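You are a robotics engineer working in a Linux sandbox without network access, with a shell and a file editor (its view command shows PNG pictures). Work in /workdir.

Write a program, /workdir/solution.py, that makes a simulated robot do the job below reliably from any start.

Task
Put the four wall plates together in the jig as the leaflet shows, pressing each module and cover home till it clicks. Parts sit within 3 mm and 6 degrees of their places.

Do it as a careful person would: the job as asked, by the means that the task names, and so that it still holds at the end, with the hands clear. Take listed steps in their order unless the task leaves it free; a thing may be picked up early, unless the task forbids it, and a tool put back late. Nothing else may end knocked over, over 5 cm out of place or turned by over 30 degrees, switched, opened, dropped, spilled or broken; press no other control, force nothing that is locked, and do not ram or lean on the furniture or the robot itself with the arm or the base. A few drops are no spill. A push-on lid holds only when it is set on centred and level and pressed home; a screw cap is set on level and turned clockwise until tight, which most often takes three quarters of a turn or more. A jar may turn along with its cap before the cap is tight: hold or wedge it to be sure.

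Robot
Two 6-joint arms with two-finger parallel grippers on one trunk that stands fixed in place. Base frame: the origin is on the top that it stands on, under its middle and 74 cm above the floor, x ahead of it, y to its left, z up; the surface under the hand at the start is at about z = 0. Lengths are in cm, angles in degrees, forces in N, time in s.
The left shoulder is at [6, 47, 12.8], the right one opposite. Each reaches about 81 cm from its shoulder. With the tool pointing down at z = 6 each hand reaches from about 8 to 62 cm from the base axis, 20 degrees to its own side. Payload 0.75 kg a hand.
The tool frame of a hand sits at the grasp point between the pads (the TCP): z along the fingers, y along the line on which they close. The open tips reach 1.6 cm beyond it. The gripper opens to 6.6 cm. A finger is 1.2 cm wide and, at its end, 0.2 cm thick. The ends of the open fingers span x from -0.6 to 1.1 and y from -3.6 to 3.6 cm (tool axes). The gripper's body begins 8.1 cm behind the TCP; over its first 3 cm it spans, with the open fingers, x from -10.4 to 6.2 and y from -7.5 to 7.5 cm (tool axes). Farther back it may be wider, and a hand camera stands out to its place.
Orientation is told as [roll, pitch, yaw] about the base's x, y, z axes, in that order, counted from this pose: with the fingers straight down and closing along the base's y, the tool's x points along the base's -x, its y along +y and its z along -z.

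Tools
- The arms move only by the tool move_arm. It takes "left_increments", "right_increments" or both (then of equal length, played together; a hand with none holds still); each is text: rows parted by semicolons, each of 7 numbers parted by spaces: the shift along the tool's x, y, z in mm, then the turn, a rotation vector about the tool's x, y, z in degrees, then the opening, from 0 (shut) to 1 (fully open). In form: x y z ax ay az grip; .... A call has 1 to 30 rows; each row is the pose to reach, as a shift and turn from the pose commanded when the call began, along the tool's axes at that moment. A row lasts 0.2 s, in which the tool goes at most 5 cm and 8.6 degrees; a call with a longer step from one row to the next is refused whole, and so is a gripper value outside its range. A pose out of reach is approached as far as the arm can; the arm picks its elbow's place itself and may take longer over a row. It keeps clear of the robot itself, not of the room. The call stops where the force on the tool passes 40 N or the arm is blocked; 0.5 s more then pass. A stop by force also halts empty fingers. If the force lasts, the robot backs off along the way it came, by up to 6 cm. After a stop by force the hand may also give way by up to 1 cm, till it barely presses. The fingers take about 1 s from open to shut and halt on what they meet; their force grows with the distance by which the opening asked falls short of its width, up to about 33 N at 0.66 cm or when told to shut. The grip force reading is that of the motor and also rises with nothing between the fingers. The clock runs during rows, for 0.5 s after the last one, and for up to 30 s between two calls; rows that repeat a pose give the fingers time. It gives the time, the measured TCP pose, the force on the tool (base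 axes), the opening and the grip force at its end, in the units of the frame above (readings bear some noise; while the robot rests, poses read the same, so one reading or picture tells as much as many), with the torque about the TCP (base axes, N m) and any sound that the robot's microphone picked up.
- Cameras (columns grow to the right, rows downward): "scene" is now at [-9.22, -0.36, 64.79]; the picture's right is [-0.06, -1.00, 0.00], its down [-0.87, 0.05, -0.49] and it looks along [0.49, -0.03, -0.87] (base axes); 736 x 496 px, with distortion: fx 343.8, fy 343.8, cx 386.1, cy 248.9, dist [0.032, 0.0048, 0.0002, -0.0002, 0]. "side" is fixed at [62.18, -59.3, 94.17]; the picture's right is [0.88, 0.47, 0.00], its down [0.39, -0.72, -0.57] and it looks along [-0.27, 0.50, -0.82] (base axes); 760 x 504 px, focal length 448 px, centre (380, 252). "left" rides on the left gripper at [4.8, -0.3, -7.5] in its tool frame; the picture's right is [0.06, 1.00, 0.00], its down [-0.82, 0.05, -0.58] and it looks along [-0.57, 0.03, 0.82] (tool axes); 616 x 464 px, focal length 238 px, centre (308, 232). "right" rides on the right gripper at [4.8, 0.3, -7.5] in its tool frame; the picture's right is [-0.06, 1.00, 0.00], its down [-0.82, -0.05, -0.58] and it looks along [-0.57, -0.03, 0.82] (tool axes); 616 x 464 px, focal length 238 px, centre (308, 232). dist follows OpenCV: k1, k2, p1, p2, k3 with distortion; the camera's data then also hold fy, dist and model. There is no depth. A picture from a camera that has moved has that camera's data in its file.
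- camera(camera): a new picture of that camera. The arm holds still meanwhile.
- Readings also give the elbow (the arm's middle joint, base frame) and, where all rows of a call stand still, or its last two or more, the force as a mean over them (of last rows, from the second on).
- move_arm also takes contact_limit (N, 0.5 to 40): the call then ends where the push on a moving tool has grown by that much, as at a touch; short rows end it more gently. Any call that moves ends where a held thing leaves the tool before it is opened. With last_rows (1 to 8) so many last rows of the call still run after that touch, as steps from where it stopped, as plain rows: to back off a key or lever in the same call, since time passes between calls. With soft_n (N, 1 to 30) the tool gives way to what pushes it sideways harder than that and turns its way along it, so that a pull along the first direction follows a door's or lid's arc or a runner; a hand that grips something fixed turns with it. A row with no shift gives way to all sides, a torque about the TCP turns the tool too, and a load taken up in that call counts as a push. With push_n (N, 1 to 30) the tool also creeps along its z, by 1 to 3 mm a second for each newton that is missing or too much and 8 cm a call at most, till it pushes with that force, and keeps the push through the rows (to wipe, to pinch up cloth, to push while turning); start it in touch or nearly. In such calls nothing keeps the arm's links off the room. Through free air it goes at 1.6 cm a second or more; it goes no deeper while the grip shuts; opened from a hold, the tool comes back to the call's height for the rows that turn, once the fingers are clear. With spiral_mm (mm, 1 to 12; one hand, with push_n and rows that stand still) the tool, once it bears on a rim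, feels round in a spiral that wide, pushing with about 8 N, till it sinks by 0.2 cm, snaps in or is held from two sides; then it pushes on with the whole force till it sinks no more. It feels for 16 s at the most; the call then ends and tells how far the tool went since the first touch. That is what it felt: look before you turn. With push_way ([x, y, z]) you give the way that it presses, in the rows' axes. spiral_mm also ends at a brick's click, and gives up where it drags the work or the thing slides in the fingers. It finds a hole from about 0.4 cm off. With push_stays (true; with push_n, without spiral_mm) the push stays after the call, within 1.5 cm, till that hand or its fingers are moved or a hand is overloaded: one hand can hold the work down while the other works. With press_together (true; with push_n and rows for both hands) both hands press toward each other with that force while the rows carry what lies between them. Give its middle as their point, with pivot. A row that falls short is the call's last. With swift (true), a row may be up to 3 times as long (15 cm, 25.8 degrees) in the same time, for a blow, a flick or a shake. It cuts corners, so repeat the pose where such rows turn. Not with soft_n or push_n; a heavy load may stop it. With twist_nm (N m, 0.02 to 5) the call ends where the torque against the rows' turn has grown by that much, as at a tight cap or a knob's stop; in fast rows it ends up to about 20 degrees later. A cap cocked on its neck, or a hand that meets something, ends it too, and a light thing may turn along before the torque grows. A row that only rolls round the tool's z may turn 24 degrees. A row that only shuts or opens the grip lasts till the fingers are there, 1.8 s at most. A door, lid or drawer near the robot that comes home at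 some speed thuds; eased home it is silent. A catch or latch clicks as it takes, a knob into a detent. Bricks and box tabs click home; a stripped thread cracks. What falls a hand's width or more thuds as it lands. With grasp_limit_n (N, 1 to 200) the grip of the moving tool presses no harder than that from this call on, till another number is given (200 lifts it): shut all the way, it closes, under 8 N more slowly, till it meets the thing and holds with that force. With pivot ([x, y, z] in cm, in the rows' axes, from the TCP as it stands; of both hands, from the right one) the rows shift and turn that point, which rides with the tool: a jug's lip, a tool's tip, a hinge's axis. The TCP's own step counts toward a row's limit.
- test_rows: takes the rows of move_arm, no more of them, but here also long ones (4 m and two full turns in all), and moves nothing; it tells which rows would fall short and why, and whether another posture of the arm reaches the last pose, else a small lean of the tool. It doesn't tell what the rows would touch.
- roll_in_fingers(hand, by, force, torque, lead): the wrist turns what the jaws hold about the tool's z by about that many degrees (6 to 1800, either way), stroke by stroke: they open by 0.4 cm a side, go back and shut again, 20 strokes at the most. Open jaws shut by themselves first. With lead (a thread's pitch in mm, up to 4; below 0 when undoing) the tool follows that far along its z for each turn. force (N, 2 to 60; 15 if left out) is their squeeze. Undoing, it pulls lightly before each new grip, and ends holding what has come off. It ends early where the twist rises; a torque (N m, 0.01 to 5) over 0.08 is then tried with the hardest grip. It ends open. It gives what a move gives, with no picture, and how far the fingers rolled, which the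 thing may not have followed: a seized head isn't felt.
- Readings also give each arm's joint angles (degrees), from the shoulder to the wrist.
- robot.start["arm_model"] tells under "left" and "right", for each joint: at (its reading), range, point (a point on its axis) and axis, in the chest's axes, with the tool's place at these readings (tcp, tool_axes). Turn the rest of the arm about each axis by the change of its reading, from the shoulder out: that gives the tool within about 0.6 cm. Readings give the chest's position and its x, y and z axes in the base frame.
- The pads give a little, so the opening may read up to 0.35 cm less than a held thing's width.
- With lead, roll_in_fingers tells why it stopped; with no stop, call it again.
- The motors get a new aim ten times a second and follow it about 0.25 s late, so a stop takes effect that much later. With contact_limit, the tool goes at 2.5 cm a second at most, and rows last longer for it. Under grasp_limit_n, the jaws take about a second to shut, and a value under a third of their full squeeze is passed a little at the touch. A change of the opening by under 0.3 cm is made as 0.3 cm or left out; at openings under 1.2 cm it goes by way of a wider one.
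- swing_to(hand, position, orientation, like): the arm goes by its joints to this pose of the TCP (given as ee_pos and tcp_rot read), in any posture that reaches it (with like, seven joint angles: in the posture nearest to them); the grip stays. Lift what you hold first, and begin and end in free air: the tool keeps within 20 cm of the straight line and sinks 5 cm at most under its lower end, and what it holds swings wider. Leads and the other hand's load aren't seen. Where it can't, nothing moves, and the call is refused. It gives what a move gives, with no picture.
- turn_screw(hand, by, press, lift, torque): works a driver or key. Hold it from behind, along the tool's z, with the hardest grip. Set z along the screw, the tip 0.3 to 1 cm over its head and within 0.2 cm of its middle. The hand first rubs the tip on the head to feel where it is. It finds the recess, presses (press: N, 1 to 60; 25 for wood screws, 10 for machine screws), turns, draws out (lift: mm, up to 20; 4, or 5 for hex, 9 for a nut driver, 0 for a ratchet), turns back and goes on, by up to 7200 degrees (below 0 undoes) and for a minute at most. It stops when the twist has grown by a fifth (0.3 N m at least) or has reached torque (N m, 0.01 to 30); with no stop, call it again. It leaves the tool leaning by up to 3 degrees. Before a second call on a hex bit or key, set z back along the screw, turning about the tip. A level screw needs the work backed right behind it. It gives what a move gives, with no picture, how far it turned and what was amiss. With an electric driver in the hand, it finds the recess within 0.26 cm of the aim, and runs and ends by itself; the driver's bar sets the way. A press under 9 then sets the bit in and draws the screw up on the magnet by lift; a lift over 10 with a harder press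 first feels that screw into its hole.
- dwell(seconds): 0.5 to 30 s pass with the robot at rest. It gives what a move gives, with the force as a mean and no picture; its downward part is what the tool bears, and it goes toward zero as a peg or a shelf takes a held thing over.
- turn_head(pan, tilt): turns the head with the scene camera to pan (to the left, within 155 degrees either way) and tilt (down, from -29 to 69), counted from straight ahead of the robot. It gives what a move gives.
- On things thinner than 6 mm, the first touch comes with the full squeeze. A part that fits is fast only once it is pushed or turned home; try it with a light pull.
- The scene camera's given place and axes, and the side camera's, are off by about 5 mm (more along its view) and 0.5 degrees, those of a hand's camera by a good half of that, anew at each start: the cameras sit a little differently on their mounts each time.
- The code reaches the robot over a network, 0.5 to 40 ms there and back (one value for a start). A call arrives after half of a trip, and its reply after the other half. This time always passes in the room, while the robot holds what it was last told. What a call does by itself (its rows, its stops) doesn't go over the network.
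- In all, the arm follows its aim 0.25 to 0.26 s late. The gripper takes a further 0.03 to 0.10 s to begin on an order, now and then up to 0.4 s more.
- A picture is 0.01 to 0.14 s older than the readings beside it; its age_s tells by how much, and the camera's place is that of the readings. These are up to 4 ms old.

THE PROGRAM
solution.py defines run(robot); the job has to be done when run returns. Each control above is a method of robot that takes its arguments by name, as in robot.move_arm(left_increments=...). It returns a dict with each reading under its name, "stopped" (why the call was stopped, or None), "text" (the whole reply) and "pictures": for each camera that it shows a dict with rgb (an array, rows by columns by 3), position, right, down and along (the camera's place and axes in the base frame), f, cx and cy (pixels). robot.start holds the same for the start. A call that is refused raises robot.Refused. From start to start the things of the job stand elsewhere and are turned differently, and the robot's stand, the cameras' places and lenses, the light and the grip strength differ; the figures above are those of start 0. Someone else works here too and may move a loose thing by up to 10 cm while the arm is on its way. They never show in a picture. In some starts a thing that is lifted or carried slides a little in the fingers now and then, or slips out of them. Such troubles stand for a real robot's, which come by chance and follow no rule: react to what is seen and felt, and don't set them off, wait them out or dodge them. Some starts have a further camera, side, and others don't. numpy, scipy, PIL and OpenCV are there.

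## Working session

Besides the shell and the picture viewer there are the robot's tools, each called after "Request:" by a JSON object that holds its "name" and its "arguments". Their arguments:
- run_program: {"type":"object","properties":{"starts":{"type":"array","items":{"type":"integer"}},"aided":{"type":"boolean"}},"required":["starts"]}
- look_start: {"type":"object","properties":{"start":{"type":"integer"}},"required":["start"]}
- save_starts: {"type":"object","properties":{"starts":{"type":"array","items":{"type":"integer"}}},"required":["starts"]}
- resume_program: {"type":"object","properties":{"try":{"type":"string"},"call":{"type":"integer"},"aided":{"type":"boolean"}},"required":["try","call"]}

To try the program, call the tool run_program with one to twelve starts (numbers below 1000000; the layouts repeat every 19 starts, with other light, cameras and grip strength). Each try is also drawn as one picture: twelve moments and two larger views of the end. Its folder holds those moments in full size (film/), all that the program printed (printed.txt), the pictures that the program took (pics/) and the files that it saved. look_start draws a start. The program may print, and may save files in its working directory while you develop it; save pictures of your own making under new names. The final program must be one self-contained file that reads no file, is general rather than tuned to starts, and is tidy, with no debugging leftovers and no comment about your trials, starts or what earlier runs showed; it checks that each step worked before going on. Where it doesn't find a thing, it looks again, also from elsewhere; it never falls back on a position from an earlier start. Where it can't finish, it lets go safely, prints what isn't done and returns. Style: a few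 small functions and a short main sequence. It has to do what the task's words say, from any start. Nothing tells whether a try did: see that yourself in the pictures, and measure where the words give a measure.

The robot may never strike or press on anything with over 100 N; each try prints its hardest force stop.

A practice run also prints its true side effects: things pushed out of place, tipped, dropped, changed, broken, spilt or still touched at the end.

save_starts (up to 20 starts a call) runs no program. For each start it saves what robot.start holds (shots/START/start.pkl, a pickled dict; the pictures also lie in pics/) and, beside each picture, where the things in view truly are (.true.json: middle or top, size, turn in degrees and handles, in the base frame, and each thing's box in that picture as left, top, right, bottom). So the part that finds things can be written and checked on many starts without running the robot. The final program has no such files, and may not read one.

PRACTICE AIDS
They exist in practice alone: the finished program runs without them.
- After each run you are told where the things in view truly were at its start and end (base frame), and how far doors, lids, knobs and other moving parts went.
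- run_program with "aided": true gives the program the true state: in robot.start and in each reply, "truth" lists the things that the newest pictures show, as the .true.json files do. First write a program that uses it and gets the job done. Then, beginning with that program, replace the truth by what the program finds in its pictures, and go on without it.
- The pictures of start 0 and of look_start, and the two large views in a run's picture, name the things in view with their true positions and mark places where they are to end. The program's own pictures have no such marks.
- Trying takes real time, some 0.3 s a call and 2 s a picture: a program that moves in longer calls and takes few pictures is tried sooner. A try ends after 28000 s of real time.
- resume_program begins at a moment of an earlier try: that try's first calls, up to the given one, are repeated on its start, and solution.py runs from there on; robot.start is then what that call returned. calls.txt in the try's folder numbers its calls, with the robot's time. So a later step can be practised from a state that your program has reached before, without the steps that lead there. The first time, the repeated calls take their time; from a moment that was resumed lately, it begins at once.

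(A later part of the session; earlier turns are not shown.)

View /workdir/runs/010_start1906/film.png

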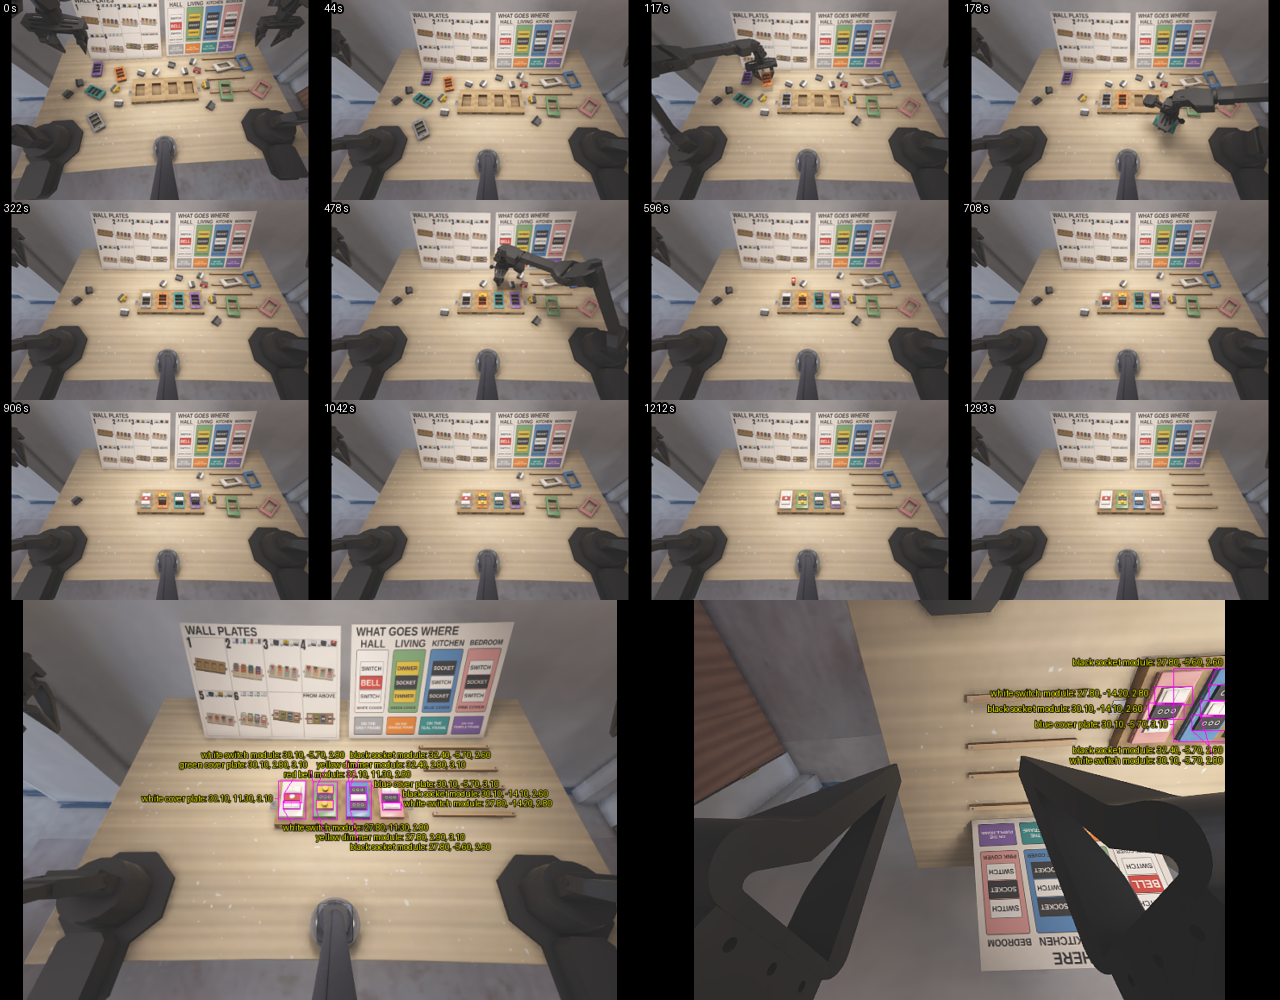

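```bash
cd /workdir && ls src && wc -l src/* && cat src/h_skills.py
```

```text
a_geo.py
b_shapes.py
c_view.py
d_hand.py
e_find.py
f_plan.py
g_cell.py
h_skills.py
z_dev.py
  156 src/a_geo.py
  147 src/b_shapes.py
  201 src/c_view.py
  173 src/d_hand.py
  159 src/e_find.py
  219 src/f_plan.py
  153 src/g_cell.py
  290 src/h_skills.py
   89 src/z_dev.py
 1587 total


# ---------------------------------------------------------------- handling a part

# Heights over its seat: where a part begins to go in, and the most that it stands proud before it is pressed.
ENTRY = {'frame': FLANGE, 'module': MODULE_BODY, 'cover': 1.1}
PROUD = {'frame': .45, 'module': 1.3, 'cover': .5}


def turned(T, pivot, **turn):
    return pivot @ pose(**turn) @ inv(pivot) @ T


def refit(view, part, reach, yaws, cover):
    """The part's pose and grade in a hand's picture, searched for round where it was."""
    middle, ray = pose(*part.middle), view.T[:3, 3] - part.middle
    flat = part.shape.kind != 'cover' and part.bottom < .3
    poses = [pose(*ray * rise / ray[2]) @ turned(part.T, middle, rz=yaw) for yaw in yaws for rise in ((0,) if flat else (-.5, 0, .5))]
    guesses = search(view, part.shape, poses, grid(reach, .12), 3 if flat else 5, 3, cover)
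    return best_fit(view, part.shape, guesses, (.3, .3, .1, 1.5, 1.5, 5) if flat else (.3, .3, .3, 4, 4, 5), (5, 4, 3, 2, 2), cover)


def hunt(view, part, leans, levels, cover):
    """The part's pose and grade in a hand's picture, whichever way it lies near where it was."""
    rests = [lean @ rest for rest in RESTS[part.shape.kind] for lean in leans]
    poses = all_poses(view, part.shape, view.pixels(part.middle), levels, rests, 15 if part.shape.kind == 'module' else 10)
    guesses = search(view, part.shape, poses, grid(2, .2), 16, 5, cover)
    T, _ = best_fit(view, part.shape, guesses, (.4, .4, .5, 7, 7, 7), (7, 5, 4, 3, 2, 2), cover)
    return best_fit(view, part.shape, [T], (.3, .3, .3, 4, 4, 4), cover=cover)


def look_closely(cell, arm, part):
    """Finds the part and its neighbours with the hand's camera."""
    view, cover = arm.look(), cell.fixtures()
    for seated in cell.seated.values():
        view.explain(seated.shape, seated.T)
    T, grade = refit(view, part, 1.5, range(-20, 21, 5), cover)
    highest = -cell.terrain(but=part).above(part.middle[None] * [1, 1, 0], 4)
    for leans in (LEANS[:1], LEANS):
        if grade < 1.4 or cell.tried:
            found = hunt(view, part, leans, np.arange(0, min(highest, 4.2) + .3, 1.2), cover)
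            T, grade = found if found[1] > grade + .05 else (T, grade)
    if grade < 1:
        cell.forget(part)
        raise Setback(f'the {part.name} is not where it was')
    part.T = T
    for other in cell.loose:
        if other is not part and norm(other.middle - part.middle) < 13 and view.shows(apply(other.T, other.shape.edge)).mean() > .5:
            T, grade = refit(view, other, .9, range(-10, 11, 5), cover + [(part.shape, part.T)])
            other.T = T if grade > 1.2 else other.T


def hover_of(pick, part):
    """The pose from which the hand looks at the part before it takes it."""
    return raised(pick.tool, part.top + 2.5 - apply(pick.tool, TIP)[2])


def is_like(a, b, angle=25):
    if a.arm is not b.arm or norm(a.tool[:3, 3] - b.tool[:3, 3]) > angle / 10:
        return False
    return norm(gap(a.tool, b.tool)[3:]) < angle


def choose_plan(cell, part, goal, chosen=None, loyalty=0):
    """The best plan that the robot's own body allows; the pick chosen before has a lead of so much."""
    planner, barred = Planner(cell, part, goal), []

    def bias(pick):
        lead = loyalty * (is_like(pick, chosen) + (pick.arm is chosen.arm)) if chosen else 0
        return np.inf if any(is_like(pick, b, 8) for b in barred) else 4 * sum(is_like(pick, t) for t in cell.tried) - lead

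    while len(barred) < 16 and (plans := planner.plans(part, bias)):
        _, pick, _, outcome = plans[0]
        if not pick.arm.meets_itself(pick.arm.route(hover_of(pick, part), cell.terrain()) + [pick.tool]):
            return pick, outcome
        barred.append(pick)
    cell.forget(part)
    raise Setback(f'no hand can take the {part.name}')


def approach(cell, part, goal):
    """Brings a hand over the part and looks. Returns the pick, and where to set the part down, if anywhere."""
    pick, outcome = choose_plan(cell, part, goal)
    for loyalty in (1, 3, 10, None):
        cell.park(but=pick.arm)
        pick.arm.grip = 1.
        pick.arm.travel(hover_of(pick, part))
        if loyalty is None:
            break
        look_closely(cell, pick.arm, part)
        chosen, (pick, outcome) = pick, choose_plan(cell, part, goal, pick, loyalty)
        if is_like(pick, chosen):
            break
    return pick, outcome


def take(cell, arm, part, pick):
    """Grips the part and lifts it."""
    cell.tried.append(pick)
    arm.grip = pick.opening / 6.6
    arm.servo(raised(hover_of(pick, part), -1.7), .15)
    arm.slide(pick.tool, .8)
    arm.servo(pick.tool, .2, 2)
    if norm(arm.miss(pick.tool)) > .6:
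        raise Setback(f'the fingers did not get round the {part.name}')
    arm.grasp = inv(part.T) @ pick.tool @ pose(*(inv(pick.tool) @ arm.tool)[:3, 3] * [1, 0, 1])
    arm.set_width(0)
    if abs(arm.width + .1 - pick.hold.width) > .45:
        cell.forget(part)
        raise Setback(f'the fingers missed the {part.name}')
    arm.held = part
    cell.loose.remove(part)
    if arm.slide(raised(arm.tool, 3.5), 1):
        raise Setback(f'the {part.name} did not come up')
    look_at_held(arm)
    cell.tried = []


def look_at_held(arm, cover=()):
    """Finds how the part sits in the fingers. Returns the picture."""
    part, tool = arm.held, arm.tool
    if arm.width < 1:
        arm.held = None
        raise Setback(f'the {part.name} slipped out')
    view, tips, expected, axes = arm.look(), tool @ pose(*TIP), tool @ inv(arm.grasp), tool[:3, :3]

    def doubt(T):
        slip = unpose(inv(tips) @ T @ inv(expected) @ tips)
        return .15 * norm(slip[:3]) + .012 * abs(slip[4])

    poses, shifts = [turned(expected, tips, ry=pitch) for pitch in range(-24, 25, 4)], grid(1.2, .08, axes[:, ::2].T)
    guesses = [expected] + search(view, part.shape, [expected], shifts, 1, 3, cover) + search(view, part.shape, poses, shifts, 5, 3, cover)
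    part.T, part.grade = best_fit(view, part.shape, guesses, (.15, .05, .15, 1, 2, 1), (4, 3, 2, 2), cover, axes, doubt)
    if part.grade < .8:
        raise Setback(f'the {part.name} is not seen in the fingers')
    arm.grasp = inv(part.T) @ tool
    return view


def let_go(arm):
    part = arm.held
    part.T, part.surveyed, arm.held = arm.tool @ inv(arm.grasp), False, None
    arm.set_width(arm.width + 1.3)
    return part


def set_down(cell, arm, planner, outcome):
    """Sets the held part down, at best so that it ends as planned."""
    part = arm.held
    tool, outcome = planner.place_for(arm, outcome)
    arm.travel(raised(tool, 2.5))
    before = arm.grasp
    look_at_held(arm)
    if norm(gap(before, arm.grasp) / [.2, .2, .2, 4, 4, 4]) > 1:
        tool, outcome = planner.place_for(arm, outcome)
        arm.travel(raised(tool, 2.5))
    arm.slide(tool, .6)
    arm.servo(tool, .15, 1)
    if arm.miss(tool)[2] < -.9:
        raise Setback(f'something is in the way of the {part.name}')
    let_go(arm).T = outcome
    cell.loose.append(part)
    arm.slide(raised(arm.tool, 3.5))


def find_seat(cell, view, slot, part):
    """Where the slot's part belongs, as the hand's camera sees it past the part."""
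    name, pocket, row = slot
    kind, cover = part.shape.kind, [(part.shape, part.T)]
    if kind == 'frame':
        shape, T = SHAPES['jig'], cell.jig
        cover += [(p.shape, p.T) for p in cell.seated.values()]
    else:
        shape, T = plate_shape(pocket, 3 if kind == 'cover' else row), goal_of(cell.jig, PLATES[pocket][0], pocket)
    guesses = [T] + search(view, shape, [pose(z=z) @ T for z in (-.12, 0, .12)], grid(.6, .06), 3, 3, cover)
    found, grade = best_fit(view, shape, guesses, (.3, .3, .04, .3, .3, 1), cover=cover, doubt=lambda F: .2 * norm(gap(T, F)[:3]))
    if grade < .5:
        raise Setback(f'the place for the {name} is not seen')
    return found @ inv(T) @ goal_of(cell.jig, *slot)


def insert(cell, arm, slot):
    """Lowers the held part into its place. Returns that place as it was seen."""
    part, kind = arm.held, arm.held.shape.kind
    arm.travel(raised(seat_tool(goal_of(cell.jig, *slot), arm.grasp), ENTRY[kind] + 2))
    for attempt in range(7):
        goal = find_seat(cell, look_at_held(arm), slot, part)
        tool = seat_tool(goal, arm.grasp)
        arm.servo(raised(tool, ENTRY[kind] + .35), .09 if attempt else .2, 3)
        if attempt:
            arm.slide(raised(tool, .05), .4)
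            look_at_held(arm, cell.fixtures())
            if part.top - Part(part.name, goal).top < PROUD[kind]:
                return goal
            arm.slide(raised(tool, ENTRY[kind] + 1))
    raise Setback(f'the {part.name} did not go in')


def press(cell, arm, part, goal):
    """Presses the part with the fingertips, ever harder until it clicks."""
    width, top = (2.6, MODULE_TOP + .35 * (part.name == 'switch')) if part.shape.kind == 'module' else (5, 1.2)
    tool = seat_tool(goal, pose(z=top) @ DOWN @ pose(*-TIP))
    arm.slide(raised(tool, 2))
    arm.set_width(width)
    arm.servo(raised(tool, 1), .12)
    for force in (8, 22, 29, 35):
        if arm.follow([raised(tool, .3), tool][force > 8:], force) or 'snap' in cell.heard:
            return


def handle(cell, part, slot):
    """Takes the part once: into its place if it can, else to where it is easier to take."""
    goal = goal_of(cell.jig, *slot)
    pick, outcome = approach(cell, part, goal)
    arm, planner = pick.arm, Planner(cell, part, goal)
    take(cell, arm, part, pick)
    if outcome is not None:
        return set_down(cell, arm, planner, outcome)
    cell.heard = ''
    seen = insert(cell, arm, slot)
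    cell.loose.append(let_go(arm))
    if part.shape.kind != 'frame':
        press(cell, arm, part, seen)
    arm.slide(raised(seat_tool(seen, final_grasp(part.shape)), 4))
    if part.shape.kind == 'frame' or 'snap' in cell.heard:
        cell.loose.remove(part)
        part.T, cell.seated[slot] = goal, part


def free_hand(cell, arm):
    """Sets down what the hand holds, if need be right where it is, and takes the hand up."""
    if arm.held and arm.width > 1:
        try:
            arm.slide(raised(arm.tool, 3))
            return set_down(cell, arm, Planner(cell, arm.held, arm.tool), None)
        except Setback:
            if arm.held:
                height = cell.terrain().above(apply(arm.tool @ inv(arm.grasp), arm.held.shape.skin), .2)
                arm.slide(raised(arm.tool, -max(height - .2, 0)), .6)
    arm.held = None
    if norm(arm.miss(arm.home)) > 3:
        arm.set_width(max(arm.width + 1, arm.grip * 6.6))
        arm.slide(raised(arm.tool, 4))


def fill(cell, slot):
    """Gets one part home, beginning afresh with a look at the table after each setback."""
    name, goal, part = slot[0], goal_of(cell.jig, *slot), None
    for attempt in range(14):
        try:
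            if part is None:
                for arm in cell.arms.values() if attempt else ():
                    free_hand(cell, arm)
                parts = cell.locate(name)
                if not parts:
                    raise Setback(f'no {name} is in sight')
                part = min(parts, key=lambda p: norm(p.middle - goal[:3, 3]) + 100 * cell.distrust(p) - 20 * (p.bottom > 1.5))
            handle(cell, part, slot)
            if slot in cell.seated:
                return
        except Setback as setback:
            print(f'Trying again: {setback}.')
            part = None
    raise Setback(f'the {name} could not be fitted')


def withdraw(cell):
    """Leaves both hands empty and clear of the work."""
    for _ in range(3):
        try:
            for arm in cell.arms.values():
                free_hand(cell, arm)
            return cell.park()
        except Setback as setback:
            print(f'The hands are not clear yet: {setback}.')


def run(robot):
    cell = Cell(robot)
    try:
        cell.prepare()
        for slot in steps():
            if slot not in cell.seated:
                fill(cell, slot)
    except Setback as setback:
        print(f'Giving up: {setback}.')
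    if cell.jig is not None:
        withdraw(cell)
    undone = [f'{name} {SHAPES[name].kind} in pocket {pocket + 1}' for name, pocket, row in steps() if (name, pocket, row) not in cell.seated]
    print('Not done: ' + ', '.join(undone) + '.' if undone else 'All four wall plates are together.')
```

```bash
cd /workdir && cat src/f_plan.py src/g_cell.py
```

```text
# ---------------------------------------------------------------- planning a pick and a place

def finger_points(width):
    rises = np.array([0, .4, .8, 1.2, 1.7, 2.3, 3, 3.8, 5, 6.5])
    points = [[x, width / 2 + y, 1.6 - r] for r in rises for x, y in (
        (-.12 - .38 * r, .2 + .42 * r), (.35 - .1 * r, .2 + .47 * r), (.81 + .2 * r, .2 + .47 * r), (.35, .1 + .1 * r))]
    return np.r_[points, np.array(points) * [1, -1, 1]]


HAND_POINTS = np.array([*product((3.5, 6.4), (-2, 0, 2), (-7.2, -9, -11)), *product((-11, -8, -5), (-2.2, 0, 2.2), (-8.6, -12.5)),
                        *product((-3, 0, 3), (-7.5, -5.5, -3.5, 3.5, 5.5, 7.5), (-8.1, -12)), *product((-4, 4), (-3.5, 3.5), (-16, -21))])


def spread(poses, points):
    """The points in each of many poses."""
    return points @ poses[..., :3, :3].swapaxes(-1, -2) + poses[..., None, :3, 3]


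class Terrain:
    """The heights of the bench, the leaflets and some parts, on a grid."""
    CELL, CORNER, SIZE = .2, np.array([-10, -80]), np.array([400, 800])

    def __init__(self, jig, parts):
        x, y = ((np.arange(n) + .5) * self.CELL + c - j for n, c, j in zip(self.SIZE, self.CORNER, jig[:2, 3]))
        self.heights = (np.clip(.3 + 1.7 * (x - 23.7), 0, 24)[:, None] * (abs(y) < 44)).astype(np.float32)
        for shape, T in [(SHAPES['bench'], jig)] + [(p.shape, p.T) for p in parts]:
            cloud = apply(T, shape.cloud)
            np.maximum.at(self.heights, self.cells(cloud), cloud[:, 2])
        self.grown = {0: self.heights}

    def cells(self, points):
        at = np.clip(((points[..., :2] - self.CORNER) / self.CELL).astype(int), 0, self.SIZE - 1)
        return at[..., 0], at[..., 1]

    def above(self, points, margin):
        """How far the lowest of each set of points is above all that lies within the margin."""
        reach = round(margin / self.CELL)
        if reach not in self.grown:
            self.grown[reach] = cv2.dilate(self.heights, cv2.getStructuringElement(cv2.MORPH_ELLIPSE, (2 * reach + 1,) * 2))
        return (points[..., 2] - self.grown[reach][self.cells(points)]).min(-1)

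    def tightness(self, tools, width):
        """A cost for how near the hand comes to things; infinite where it would touch them."""
        tips = spread(tools, finger_points(width))
        clear = [self.above(tips, margin) > 0 for margin in (.8, .4, .2, 0)]
        body = self.above(spread(tools, HAND_POINTS), 1)
        return np.select(clear, (0, .5, 1.5, 3), np.inf) + np.where(body > .5, .6 * np.maximum(0, 2 - body), np.inf)


class Hold:
    """A way to grip a kind of part: the frame's y is the line between the fingers, its origin the grip's middle."""

    def __init__(self, T, width, depths, cost, final=False):
        self.T, self.width, self.depths, self.cost, self.final = T, width, depths, cost, final


def holds_of(shape):
    if shape.kind == 'module':
        face, height = (MODULE_BODY + MODULE_TOP) / 2, shape.bounds[1, 2]
        return [Hold(pose(z=face), 4.18, (.3, -.35), 0, True), Hold(pose(z=height / 2, rx=90), height, (.4, -.35), 2),
                Hold(pose(z=face, rz=90), 2.18, (.4,), 2)]
    z, width, depths, end, wall = (1.6, 5.2, (.3,), 4.9, 1.59) if shape.kind == 'frame' else (.6, 6, (.35, -.1), 5.5, 2)
    return [Hold(pose(x, 0, z), width, depths, .5 * abs(x), x == 0) for x in (0, -1.5, 1.5, -3, 3, -4.2, 4.2)] + \
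        [Hold(pose(way * (end - wall / 2), 0, z, rz=90), wall, depths[:1], 4) for way in (1, -1)]


class Pick:
    def __init__(self, arm, hold, tool, opening, cost, T):
        self.arm, self.hold, self.tool, self.opening, self.cost = arm, hold, tool, opening, cost
        self.grasp = inv(T) @ tool
        self.final = hold.final and self.grasp[2, 2] < -.995


def picks_of(part, arms, fixed, terrain):
    """All the ways in which either hand can take the part."""
    picks = []
    for hold in holds_of(part.shape):
        middle = part.T @ hold.T
        if abs(middle[2, 1]) > .35:
            continue
        down = np.array([0, 0, -1]) + middle[2, 1] * middle[:3, 1]
        down /= norm(down)
        own = -part.T[:3, 2]
        down = own if hold.final and own @ down > .94 else down
        ways = list(product((1, -1), hold.depths, range(-50, 51, 10)))
        tools = np.array([frame(middle[:3, 3] + depth * down, np.c_[np.cross(way * middle[:3, 1], down), way * middle[:3, 1], down])
                          @ pose(ry=pitch) @ pose(*-TIP) for way, depth, pitch in ways])
        base = np.array([hold.cost + 1.5 * (depth < 0) + abs(pitch) / 60 + 3 * (abs(pitch) > 40) for _, depth, pitch in ways])
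        openings = np.minimum(6.6, hold.width + np.array([1.2, .6]))
        room = np.array([np.minimum(terrain.tightness(tools, w), 8 + fixed.tightness(tools, w)) + i for i, w in enumerate(openings)])
        for arm in arms:
            costs = base + room.min(0) + strain(arm, tools)
            picks += [Pick(arm, hold, tools[i], openings[room[:, i].argmin()], costs[i], part.T) for i in np.flatnonzero(costs < np.inf)]
    return picks


def seat_tool(goal, grasp):
    """The tool's pose that puts the part at its goal, either way round, with the camera on the robot's side."""
    return min((goal @ turn @ grasp for turn in (np.eye(4), HALF_TURN)), key=lambda T: T[0, 0])


def final_grasp(shape):
    hold = holds_of(shape)[0]
    return hold.T @ DOWN @ pose(z=hold.depths[0]) @ pose(*-TIP)


HANDLING = 7        # the cost of setting a part down and taking it again


class Planner:
    """Chooses how to take a part and, unless it can go straight into the jig, where to set it down on the way."""

    def __init__(self, cell, part, goal):
        self.jig, self.arms, self.shape, self.goal = cell.jig, list(cell.arms.values()), part.shape, goal
        self.fixed, self.terrain = Terrain(cell.jig, cell.seated.values()), cell.terrain(but=part)
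        self.seaters = [arm for arm in self.arms if strain(arm, seat_tool(goal, final_grasp(part.shape)), .5) < np.inf]
        self.sites = {}
        leans = ((8, 1), (15, 3)) if part.shape.kind == 'module' else ((30, 10), (50, 14))
        self.leans = [(0, 0)] + [(sign * angle, cost) for angle, cost in leans for sign in (1, -1)]

    def spots(self):
        """Rows of x, y, z and yaw on the table, and on the jig between its pockets."""
        jig = self.jig
        table = product(np.arange(13, jig[0, 3] + 21, 2.5), np.arange(-40, 41, 2.5) + jig[1, 3], [0], range(0, 360, 15))
        offsets = (-4, 0, 4) if self.shape.kind == 'module' else (0,)
        on_jig = [(*apply(jig, np.array([x, k * POCKET_PITCH, JIG_TOP])), yaw + 90 * (self.shape.kind == 'module'))
                  for x, k, yaw in product(offsets, (-1, 0, 1), (0, 180))]
        return np.array([*table, *on_jig])

    def free_sites(self, rest):
        """Frames on the table in which the part could rest so, and what each costs."""
        if rest not in self.sites:
            x, y, z, yaw = self.spots().T
            sites = np.tile(np.eye(4), (len(x), 1, 1))
            sites[:, :3, :3], sites[:, :3, 3] = Rotation.from_euler('z', yaw[:, None], degrees=True).as_matrix(), np.c_[x, y, z]
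            home = resting(self.shape, RESTS[self.shape.kind][rest], 0, 0, 0, 0)
            skin = spread(sites @ home, self.shape.skin[::4])
            clear = [self.terrain.above(skin, margin) > -.1 for margin in (2.4, 1.2, .4)]
            cost = np.select(clear, (0, .7, 2), np.inf) + norm(sites[:, :2, 3] - self.goal[:2, 3]) / 40 + .5 * (z > 0)
            self.sites[rest] = sites[cost < np.inf], cost[cost < np.inf], home
        return self.sites[rest]

    @cached_property
    def ready_sites(self):
        """Sites from which the part, face up, can be taken straight into the jig."""
        sites, cost, home = self.free_sites(0)
        tools = [sites @ home @ turn @ final_grasp(self.shape) for turn in (np.eye(4), HALF_TURN)]
        reach = np.min([strain(arm, T, 1) for arm in self.seaters for T in tools], 0)
        sites, cost, tool = sites[reach < np.inf], (cost + reach)[reach < np.inf], tools[0][reach < np.inf]
        cost = cost + self.terrain.tightness(tool, min(6.6, holds_of(self.shape)[0].width + 1.2))
        return sites[cost < np.inf], cost[cost < np.inf], home

    def places(self, pick, sites, costs, home, leans, count):
        """The cheapest few of cost, tool pose and outcome for setting the held part down at one of the sites."""
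        found, axis = [], home[:3, :3] @ pick.grasp[:3, 1]
        if abs(axis[2]) > .2 or not len(sites):
            return found
        for lean, extra in leans:
            held = resting(self.shape, pose(0, 0, 0, *lean * axis) @ home, 0, 0, 0, 0)
            tools = sites @ held @ pick.grasp
            if tools[0, 2, 2] > -.05:
                continue
            cost = pick.cost + costs + extra + strain(pick.arm, tools, 1)
            best = np.argsort(cost)[:min(600, np.sum(cost < np.inf))]
            cost = cost[best] + self.terrain.tightness(tools[best], min(6.6, pick.hold.width + 1.2))
            found += [(cost[i], tools[best[i]], sites[best[i]] @ home) for i in np.argsort(cost)[:count] if cost[i] < np.inf]
        return sorted(found, key=lambda f: f[0])[:count]

    def ready_places(self, pick, count=1):
        """Places that leave the part ready; it may be let go leaning, so that it falls upright."""
        return self.places(pick, *self.ready_sites, self.leans, count)

    def place_for(self, arm, wanted):
        """Tool pose and outcome for a part that is held so: as wanted if that still works, else the best there is."""
        pick = Pick(arm, Hold(None, arm.width, (), 0), arm.grasp, arm.width, 0, np.eye(4))
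        options = []
        if wanted is not None:
            rest = int(abs(wanted[2, 2]) < .7)
            home = self.free_sites(rest)[2]
            options = self.places(pick, (wanted @ inv(home))[None], 0, home, self.leans, 1)
        options = options or self.ready_places(pick)
        for rest in range(len(RESTS[self.shape.kind])):
            options = options or self.places(pick, *self.free_sites(rest), self.leans, 1)
        if not options:
            raise Setback('there is no place to set the part down')
        return options[0][1:]

    def short_plans(self, part, most, bias=lambda pick: 0):
        """Plans of cost, pick, tool pose and outcome that seat the part, or make it ready, in one go."""
        picks = picks_of(part, self.arms, self.fixed, self.terrain)
        for pick in picks:
            pick.cost += bias(pick)
        picks = sorted((p for p in picks if p.cost < np.inf), key=lambda p: p.cost)
        plans = [(p.cost + strain(p.arm, seat_tool(self.goal, p.grasp)), p, None, None) for p in picks if p.final and p.arm in self.seaters]
        for pick in picks[:most]:
            if not plans or min(p[0] for p in plans) > pick.cost + HANDLING:
                plans += [(cost + HANDLING, pick, *rest) for cost, *rest in self.ready_places(pick)]
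        return sorted((p for p in plans if p[0] < np.inf), key=lambda p: p[0]), picks

    def plans(self, part, bias):
        """All plans, the best first; where the short ones are poor, also those that set the part down twice."""
        plans, picks = self.short_plans(part, 40, bias)
        if plans and plans[0][0] < 2.2 * HANDLING:
            return plans
        steps = []
        for pick, rest in product(picks[:1] + picks[2:30:5], range(USUAL[self.shape.kind])):
            leans = ((0, 0),) if rest else ((0, 0), (8, 1), (-8, 1))
            options = self.places(pick, *self.free_sites(rest), leans, 200)
            turns = {}
            for option in options:
                turns.setdefault(round(heading(option[2][:3, 1]) / 60), option)
            steps += [(cost, pick, tool, outcome) for cost, tool, outcome in turns.values()]
        for cost, pick, tool, outcome in sorted(steps, key=lambda s: s[0])[:16]:
            then = self.short_plans(Part(part.name, outcome), 16)[0]
            if then:
                plans.append((cost + HANDLING + then[0][0], pick, tool, outcome))
        return sorted(plans, key=lambda p: p[0])


# ---------------------------------------------------------------- the robot and what it knows of the table

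# Where the left hand looks at the jig from to learn its own errors: x, y, z, pitch, yaw.
OUTLOOKS = [(27, 8, 17, 0, 0), (27, 8, 14, 25, 0), (29, 10, 9, 0, 0), (29, -2, 10, 0, 0), (29, 5, 13, 0, 60),
            (28, 20, 12, -40, -65), (30, 14, 14, 0, -70), (35, 6, 14, 0, -160)]
# Where it looks from for a part that the head's camera does not show: x, y, yaw.
SEARCH_OUTLOOKS = [(22, 12, 0), (28, 38, 0), (42, 14, -160)]


def camera_pose(picture):
    u, _, v = np.linalg.svd(np.array([picture['right'], picture['down'], picture['along']]).T)
    return frame(picture['position'], u @ v)


class Cell:
    def __init__(self, robot):
        self.robot, self.reading, self.heard = robot, dict(robot.start), ''
        self.arms = {hand: Arm(self, hand) for hand in SIDE}
        self.jig, self.colours, self.loose, self.seated = None, None, [], {}
        self.ghosts, self.tried = [], []        # sightings and picks that came to nothing

    @property
    def known(self):
        return [*self.seated.values(), *self.loose]

    @property
    def missing(self):
        return Counter(WANTED) - Counter(part.name for part in self.known)

    def fixtures(self):
        return [(SHAPES['jig'], self.jig)] + [(part.shape, part.T) for part in self.seated.values()]

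    def forget(self, part):
        self.loose.remove(part)
        self.ghosts.append(part)

    def distrust(self, part):
        return .25 * sum(ghost.name == part.name and norm(ghost.middle - part.middle) < 2.5 for ghost in self.ghosts)

    def call(self, name, **arguments):
        try:
            reply = getattr(self.robot, name)(**arguments)
        except self.robot.Refused as refusal:
            raise Setback(str(refusal))
        self.reading.update(reply)
        self.heard += reply.get('heard') or ''
        return reply

    def picture(self, camera):
        return self.call('camera', camera=camera)['pictures'][camera]

    def terrain(self, but=None):
        return Terrain(self.jig, [part for part in self.known if part is not but])

    def park(self, but=None):
        for arm in self.arms.values():
            if arm is not but and norm(arm.miss(arm.home)) > 3:
                arm.travel(arm.home)

    def overview(self):
        """A picture of the whole table; once the jig is known, it tells the camera's true pose."""
        picture = self.picture('scene')
        view = View(picture, camera_pose(picture))
        mask_robot(view, [arm.tool for arm in self.arms.values()])
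        mask_floor(view)
        if self.jig is not None:
            bench, cover = SHAPES['bench'], [(p.shape, p.T) for p in self.known]
            rough = best_fit(view, bench, search(view, bench, [self.jig], grid(2.5, .15), 1, 1), (1, 1, .001, .01, .01, 1), (3, 2, 2))[0]
            view.T = self.jig @ inv(rough) @ view.T
            view.T = self.jig @ inv(refine(view, bench, self.jig, (.5, .5, .6, .5, .5, .5), (2, 2, 2), cover, pivot=view.T[:3, 3])[0]) @ view.T
        return view

    def prepare(self):
        """Finds the jig, and from it the errors of both arms and their cameras."""
        for arm in self.arms.values():
            arm.swing(arm.home)
        for pan, tilt in ((0, 58), (0, 50), (12, 62), (-12, 62)):
            self.call('turn_head', pan=pan, tilt=tilt)
            jig, met = find_jig(self.overview())
            if met > .4:
                break
        else:
            raise Setback('the jig was not found')
        self.jig = jig
        self.calibrate([sight for arm in self.arms.values() for sight in self.sight_jig(arm)])

    def sight_jig(self, arm):
        """Looks at the jig from all round. Returns the arm, its joints and the camera's pose to the jig for each look."""
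        sights, mounts, shape, side = [], [], SHAPES['jig'], SIDE[arm.hand]
        for x, y, z, pitch, yaw in OUTLOOKS:
            arm.swing(pose(x, side * y, z, rz=side * yaw) @ pose(ry=pitch) @ DOWN)
            view = arm.look()
            mounts.append(find_mount(view.picture, arm.hand, arm.width))
            turns = [view.T @ pose(0, 0, 0, *turn) @ inv(view.T) @ self.jig for turn in product((-5, 0, 5), (-5, 0, 5), range(-8, 9, 2))]
            guesses = search(view, shape, turns, grid(1.4, .12, view.T[:3, :2].T), 6, 5)
            T, met = best_fit(view, shape, guesses, (2, 2, 2, 8, 8, 8), (10, 8, 6, 4, 3, 2, 2))
            sights += [(arm, arm.joints, inv(T) @ view.T)] * int(met > .75)
        best = [unpose(inv(arm.mount) @ mount) for mount, _ in sorted(mounts, key=lambda m: -m[1])[:5]]
        arm.mount = arm.mount @ pose(*np.median(best, 0))
        arm.swing(arm.home)
        if len(sights) < 4:
            raise Setback(f'the {arm.hand} camera did not find the jig')
        return sights

    def calibrate(self, sights):
        seen = self.jig

        def misfit(x):
            self.jig = pose(*x[:2], rz=x[2])
            for arm, offsets in zip(self.arms.values(), x[3:].reshape(2, 6)):
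                arm.offsets = Arm.USUAL_OFFSETS + offsets * Arm.OFFSET_SPREAD
            gaps = [gap(forward(arm.hand, q + arm.bias(q)), self.jig @ camera @ inv(arm.mount)) for arm, q, camera in sights]
            return np.r_[np.ravel(gaps / np.repeat([.05, .15], 3)), x[3:], gap(seen, self.jig)[[0, 1, 5]] / [.5, .5, .3]]

        misfit(least_squares(misfit, np.r_[unpose(seen)[[0, 1, 5]], np.zeros(12)], loss='soft_l1').x)

    def survey(self):
        """Checks that the loose parts still lie where they did, and looks for those that don't."""
        self.park()
        view = self.overview()
        before, self.colours = view.colours if self.colours is None else self.colours, view.colours
        changed = cv2.GaussianBlur(norm((view.colours - before) * [1, 2, 2]), (0, 0), 1) > .17
        view.paint_maps += .3 * changed.ravel()

        def is_there(part):
            still = changed[view.silhouette(apply(part.T, part.shape.corners).reshape(-1, 8, 3))].mean() < .15
            return (still and part.surveyed) or \
                best_fit(view, part.shape, [part.T], (.15, .15, .02, 1, 1, 2), (2, 2), self.fixtures())[1] > 1

        self.loose = [part for part in self.loose if is_there(part)]
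        self.loose += find_parts(self, view, self.missing.elements())
        for part in self.loose:
            part.surveyed = True
        return view

    def hand_views(self):
        """Pictures of the table from each hand's camera in turn."""
        for arm, (x, y, yaw) in product(self.arms.values(), SEARCH_OUTLOOKS):
            self.park(but=arm)
            arm.grip = 1.
            arm.travel(pose(x, SIDE[arm.hand] * y, 18, rz=SIDE[arm.hand] * yaw) @ DOWN)
            yield arm.look()

    def locate(self, name):
        """The loose parts of this name. Where one is missing it looks again, also from elsewhere."""
        views = itertools.chain([self.survey()], self.hand_views())
        while self.missing[name] and (view := next(views, None)):
            self.loose += find_parts(self, view, [name] * self.missing[name], thorough=True)
        if self.missing[name]:
            self.ghosts = []
        return [part for part in self.loose if part.name == name]
```

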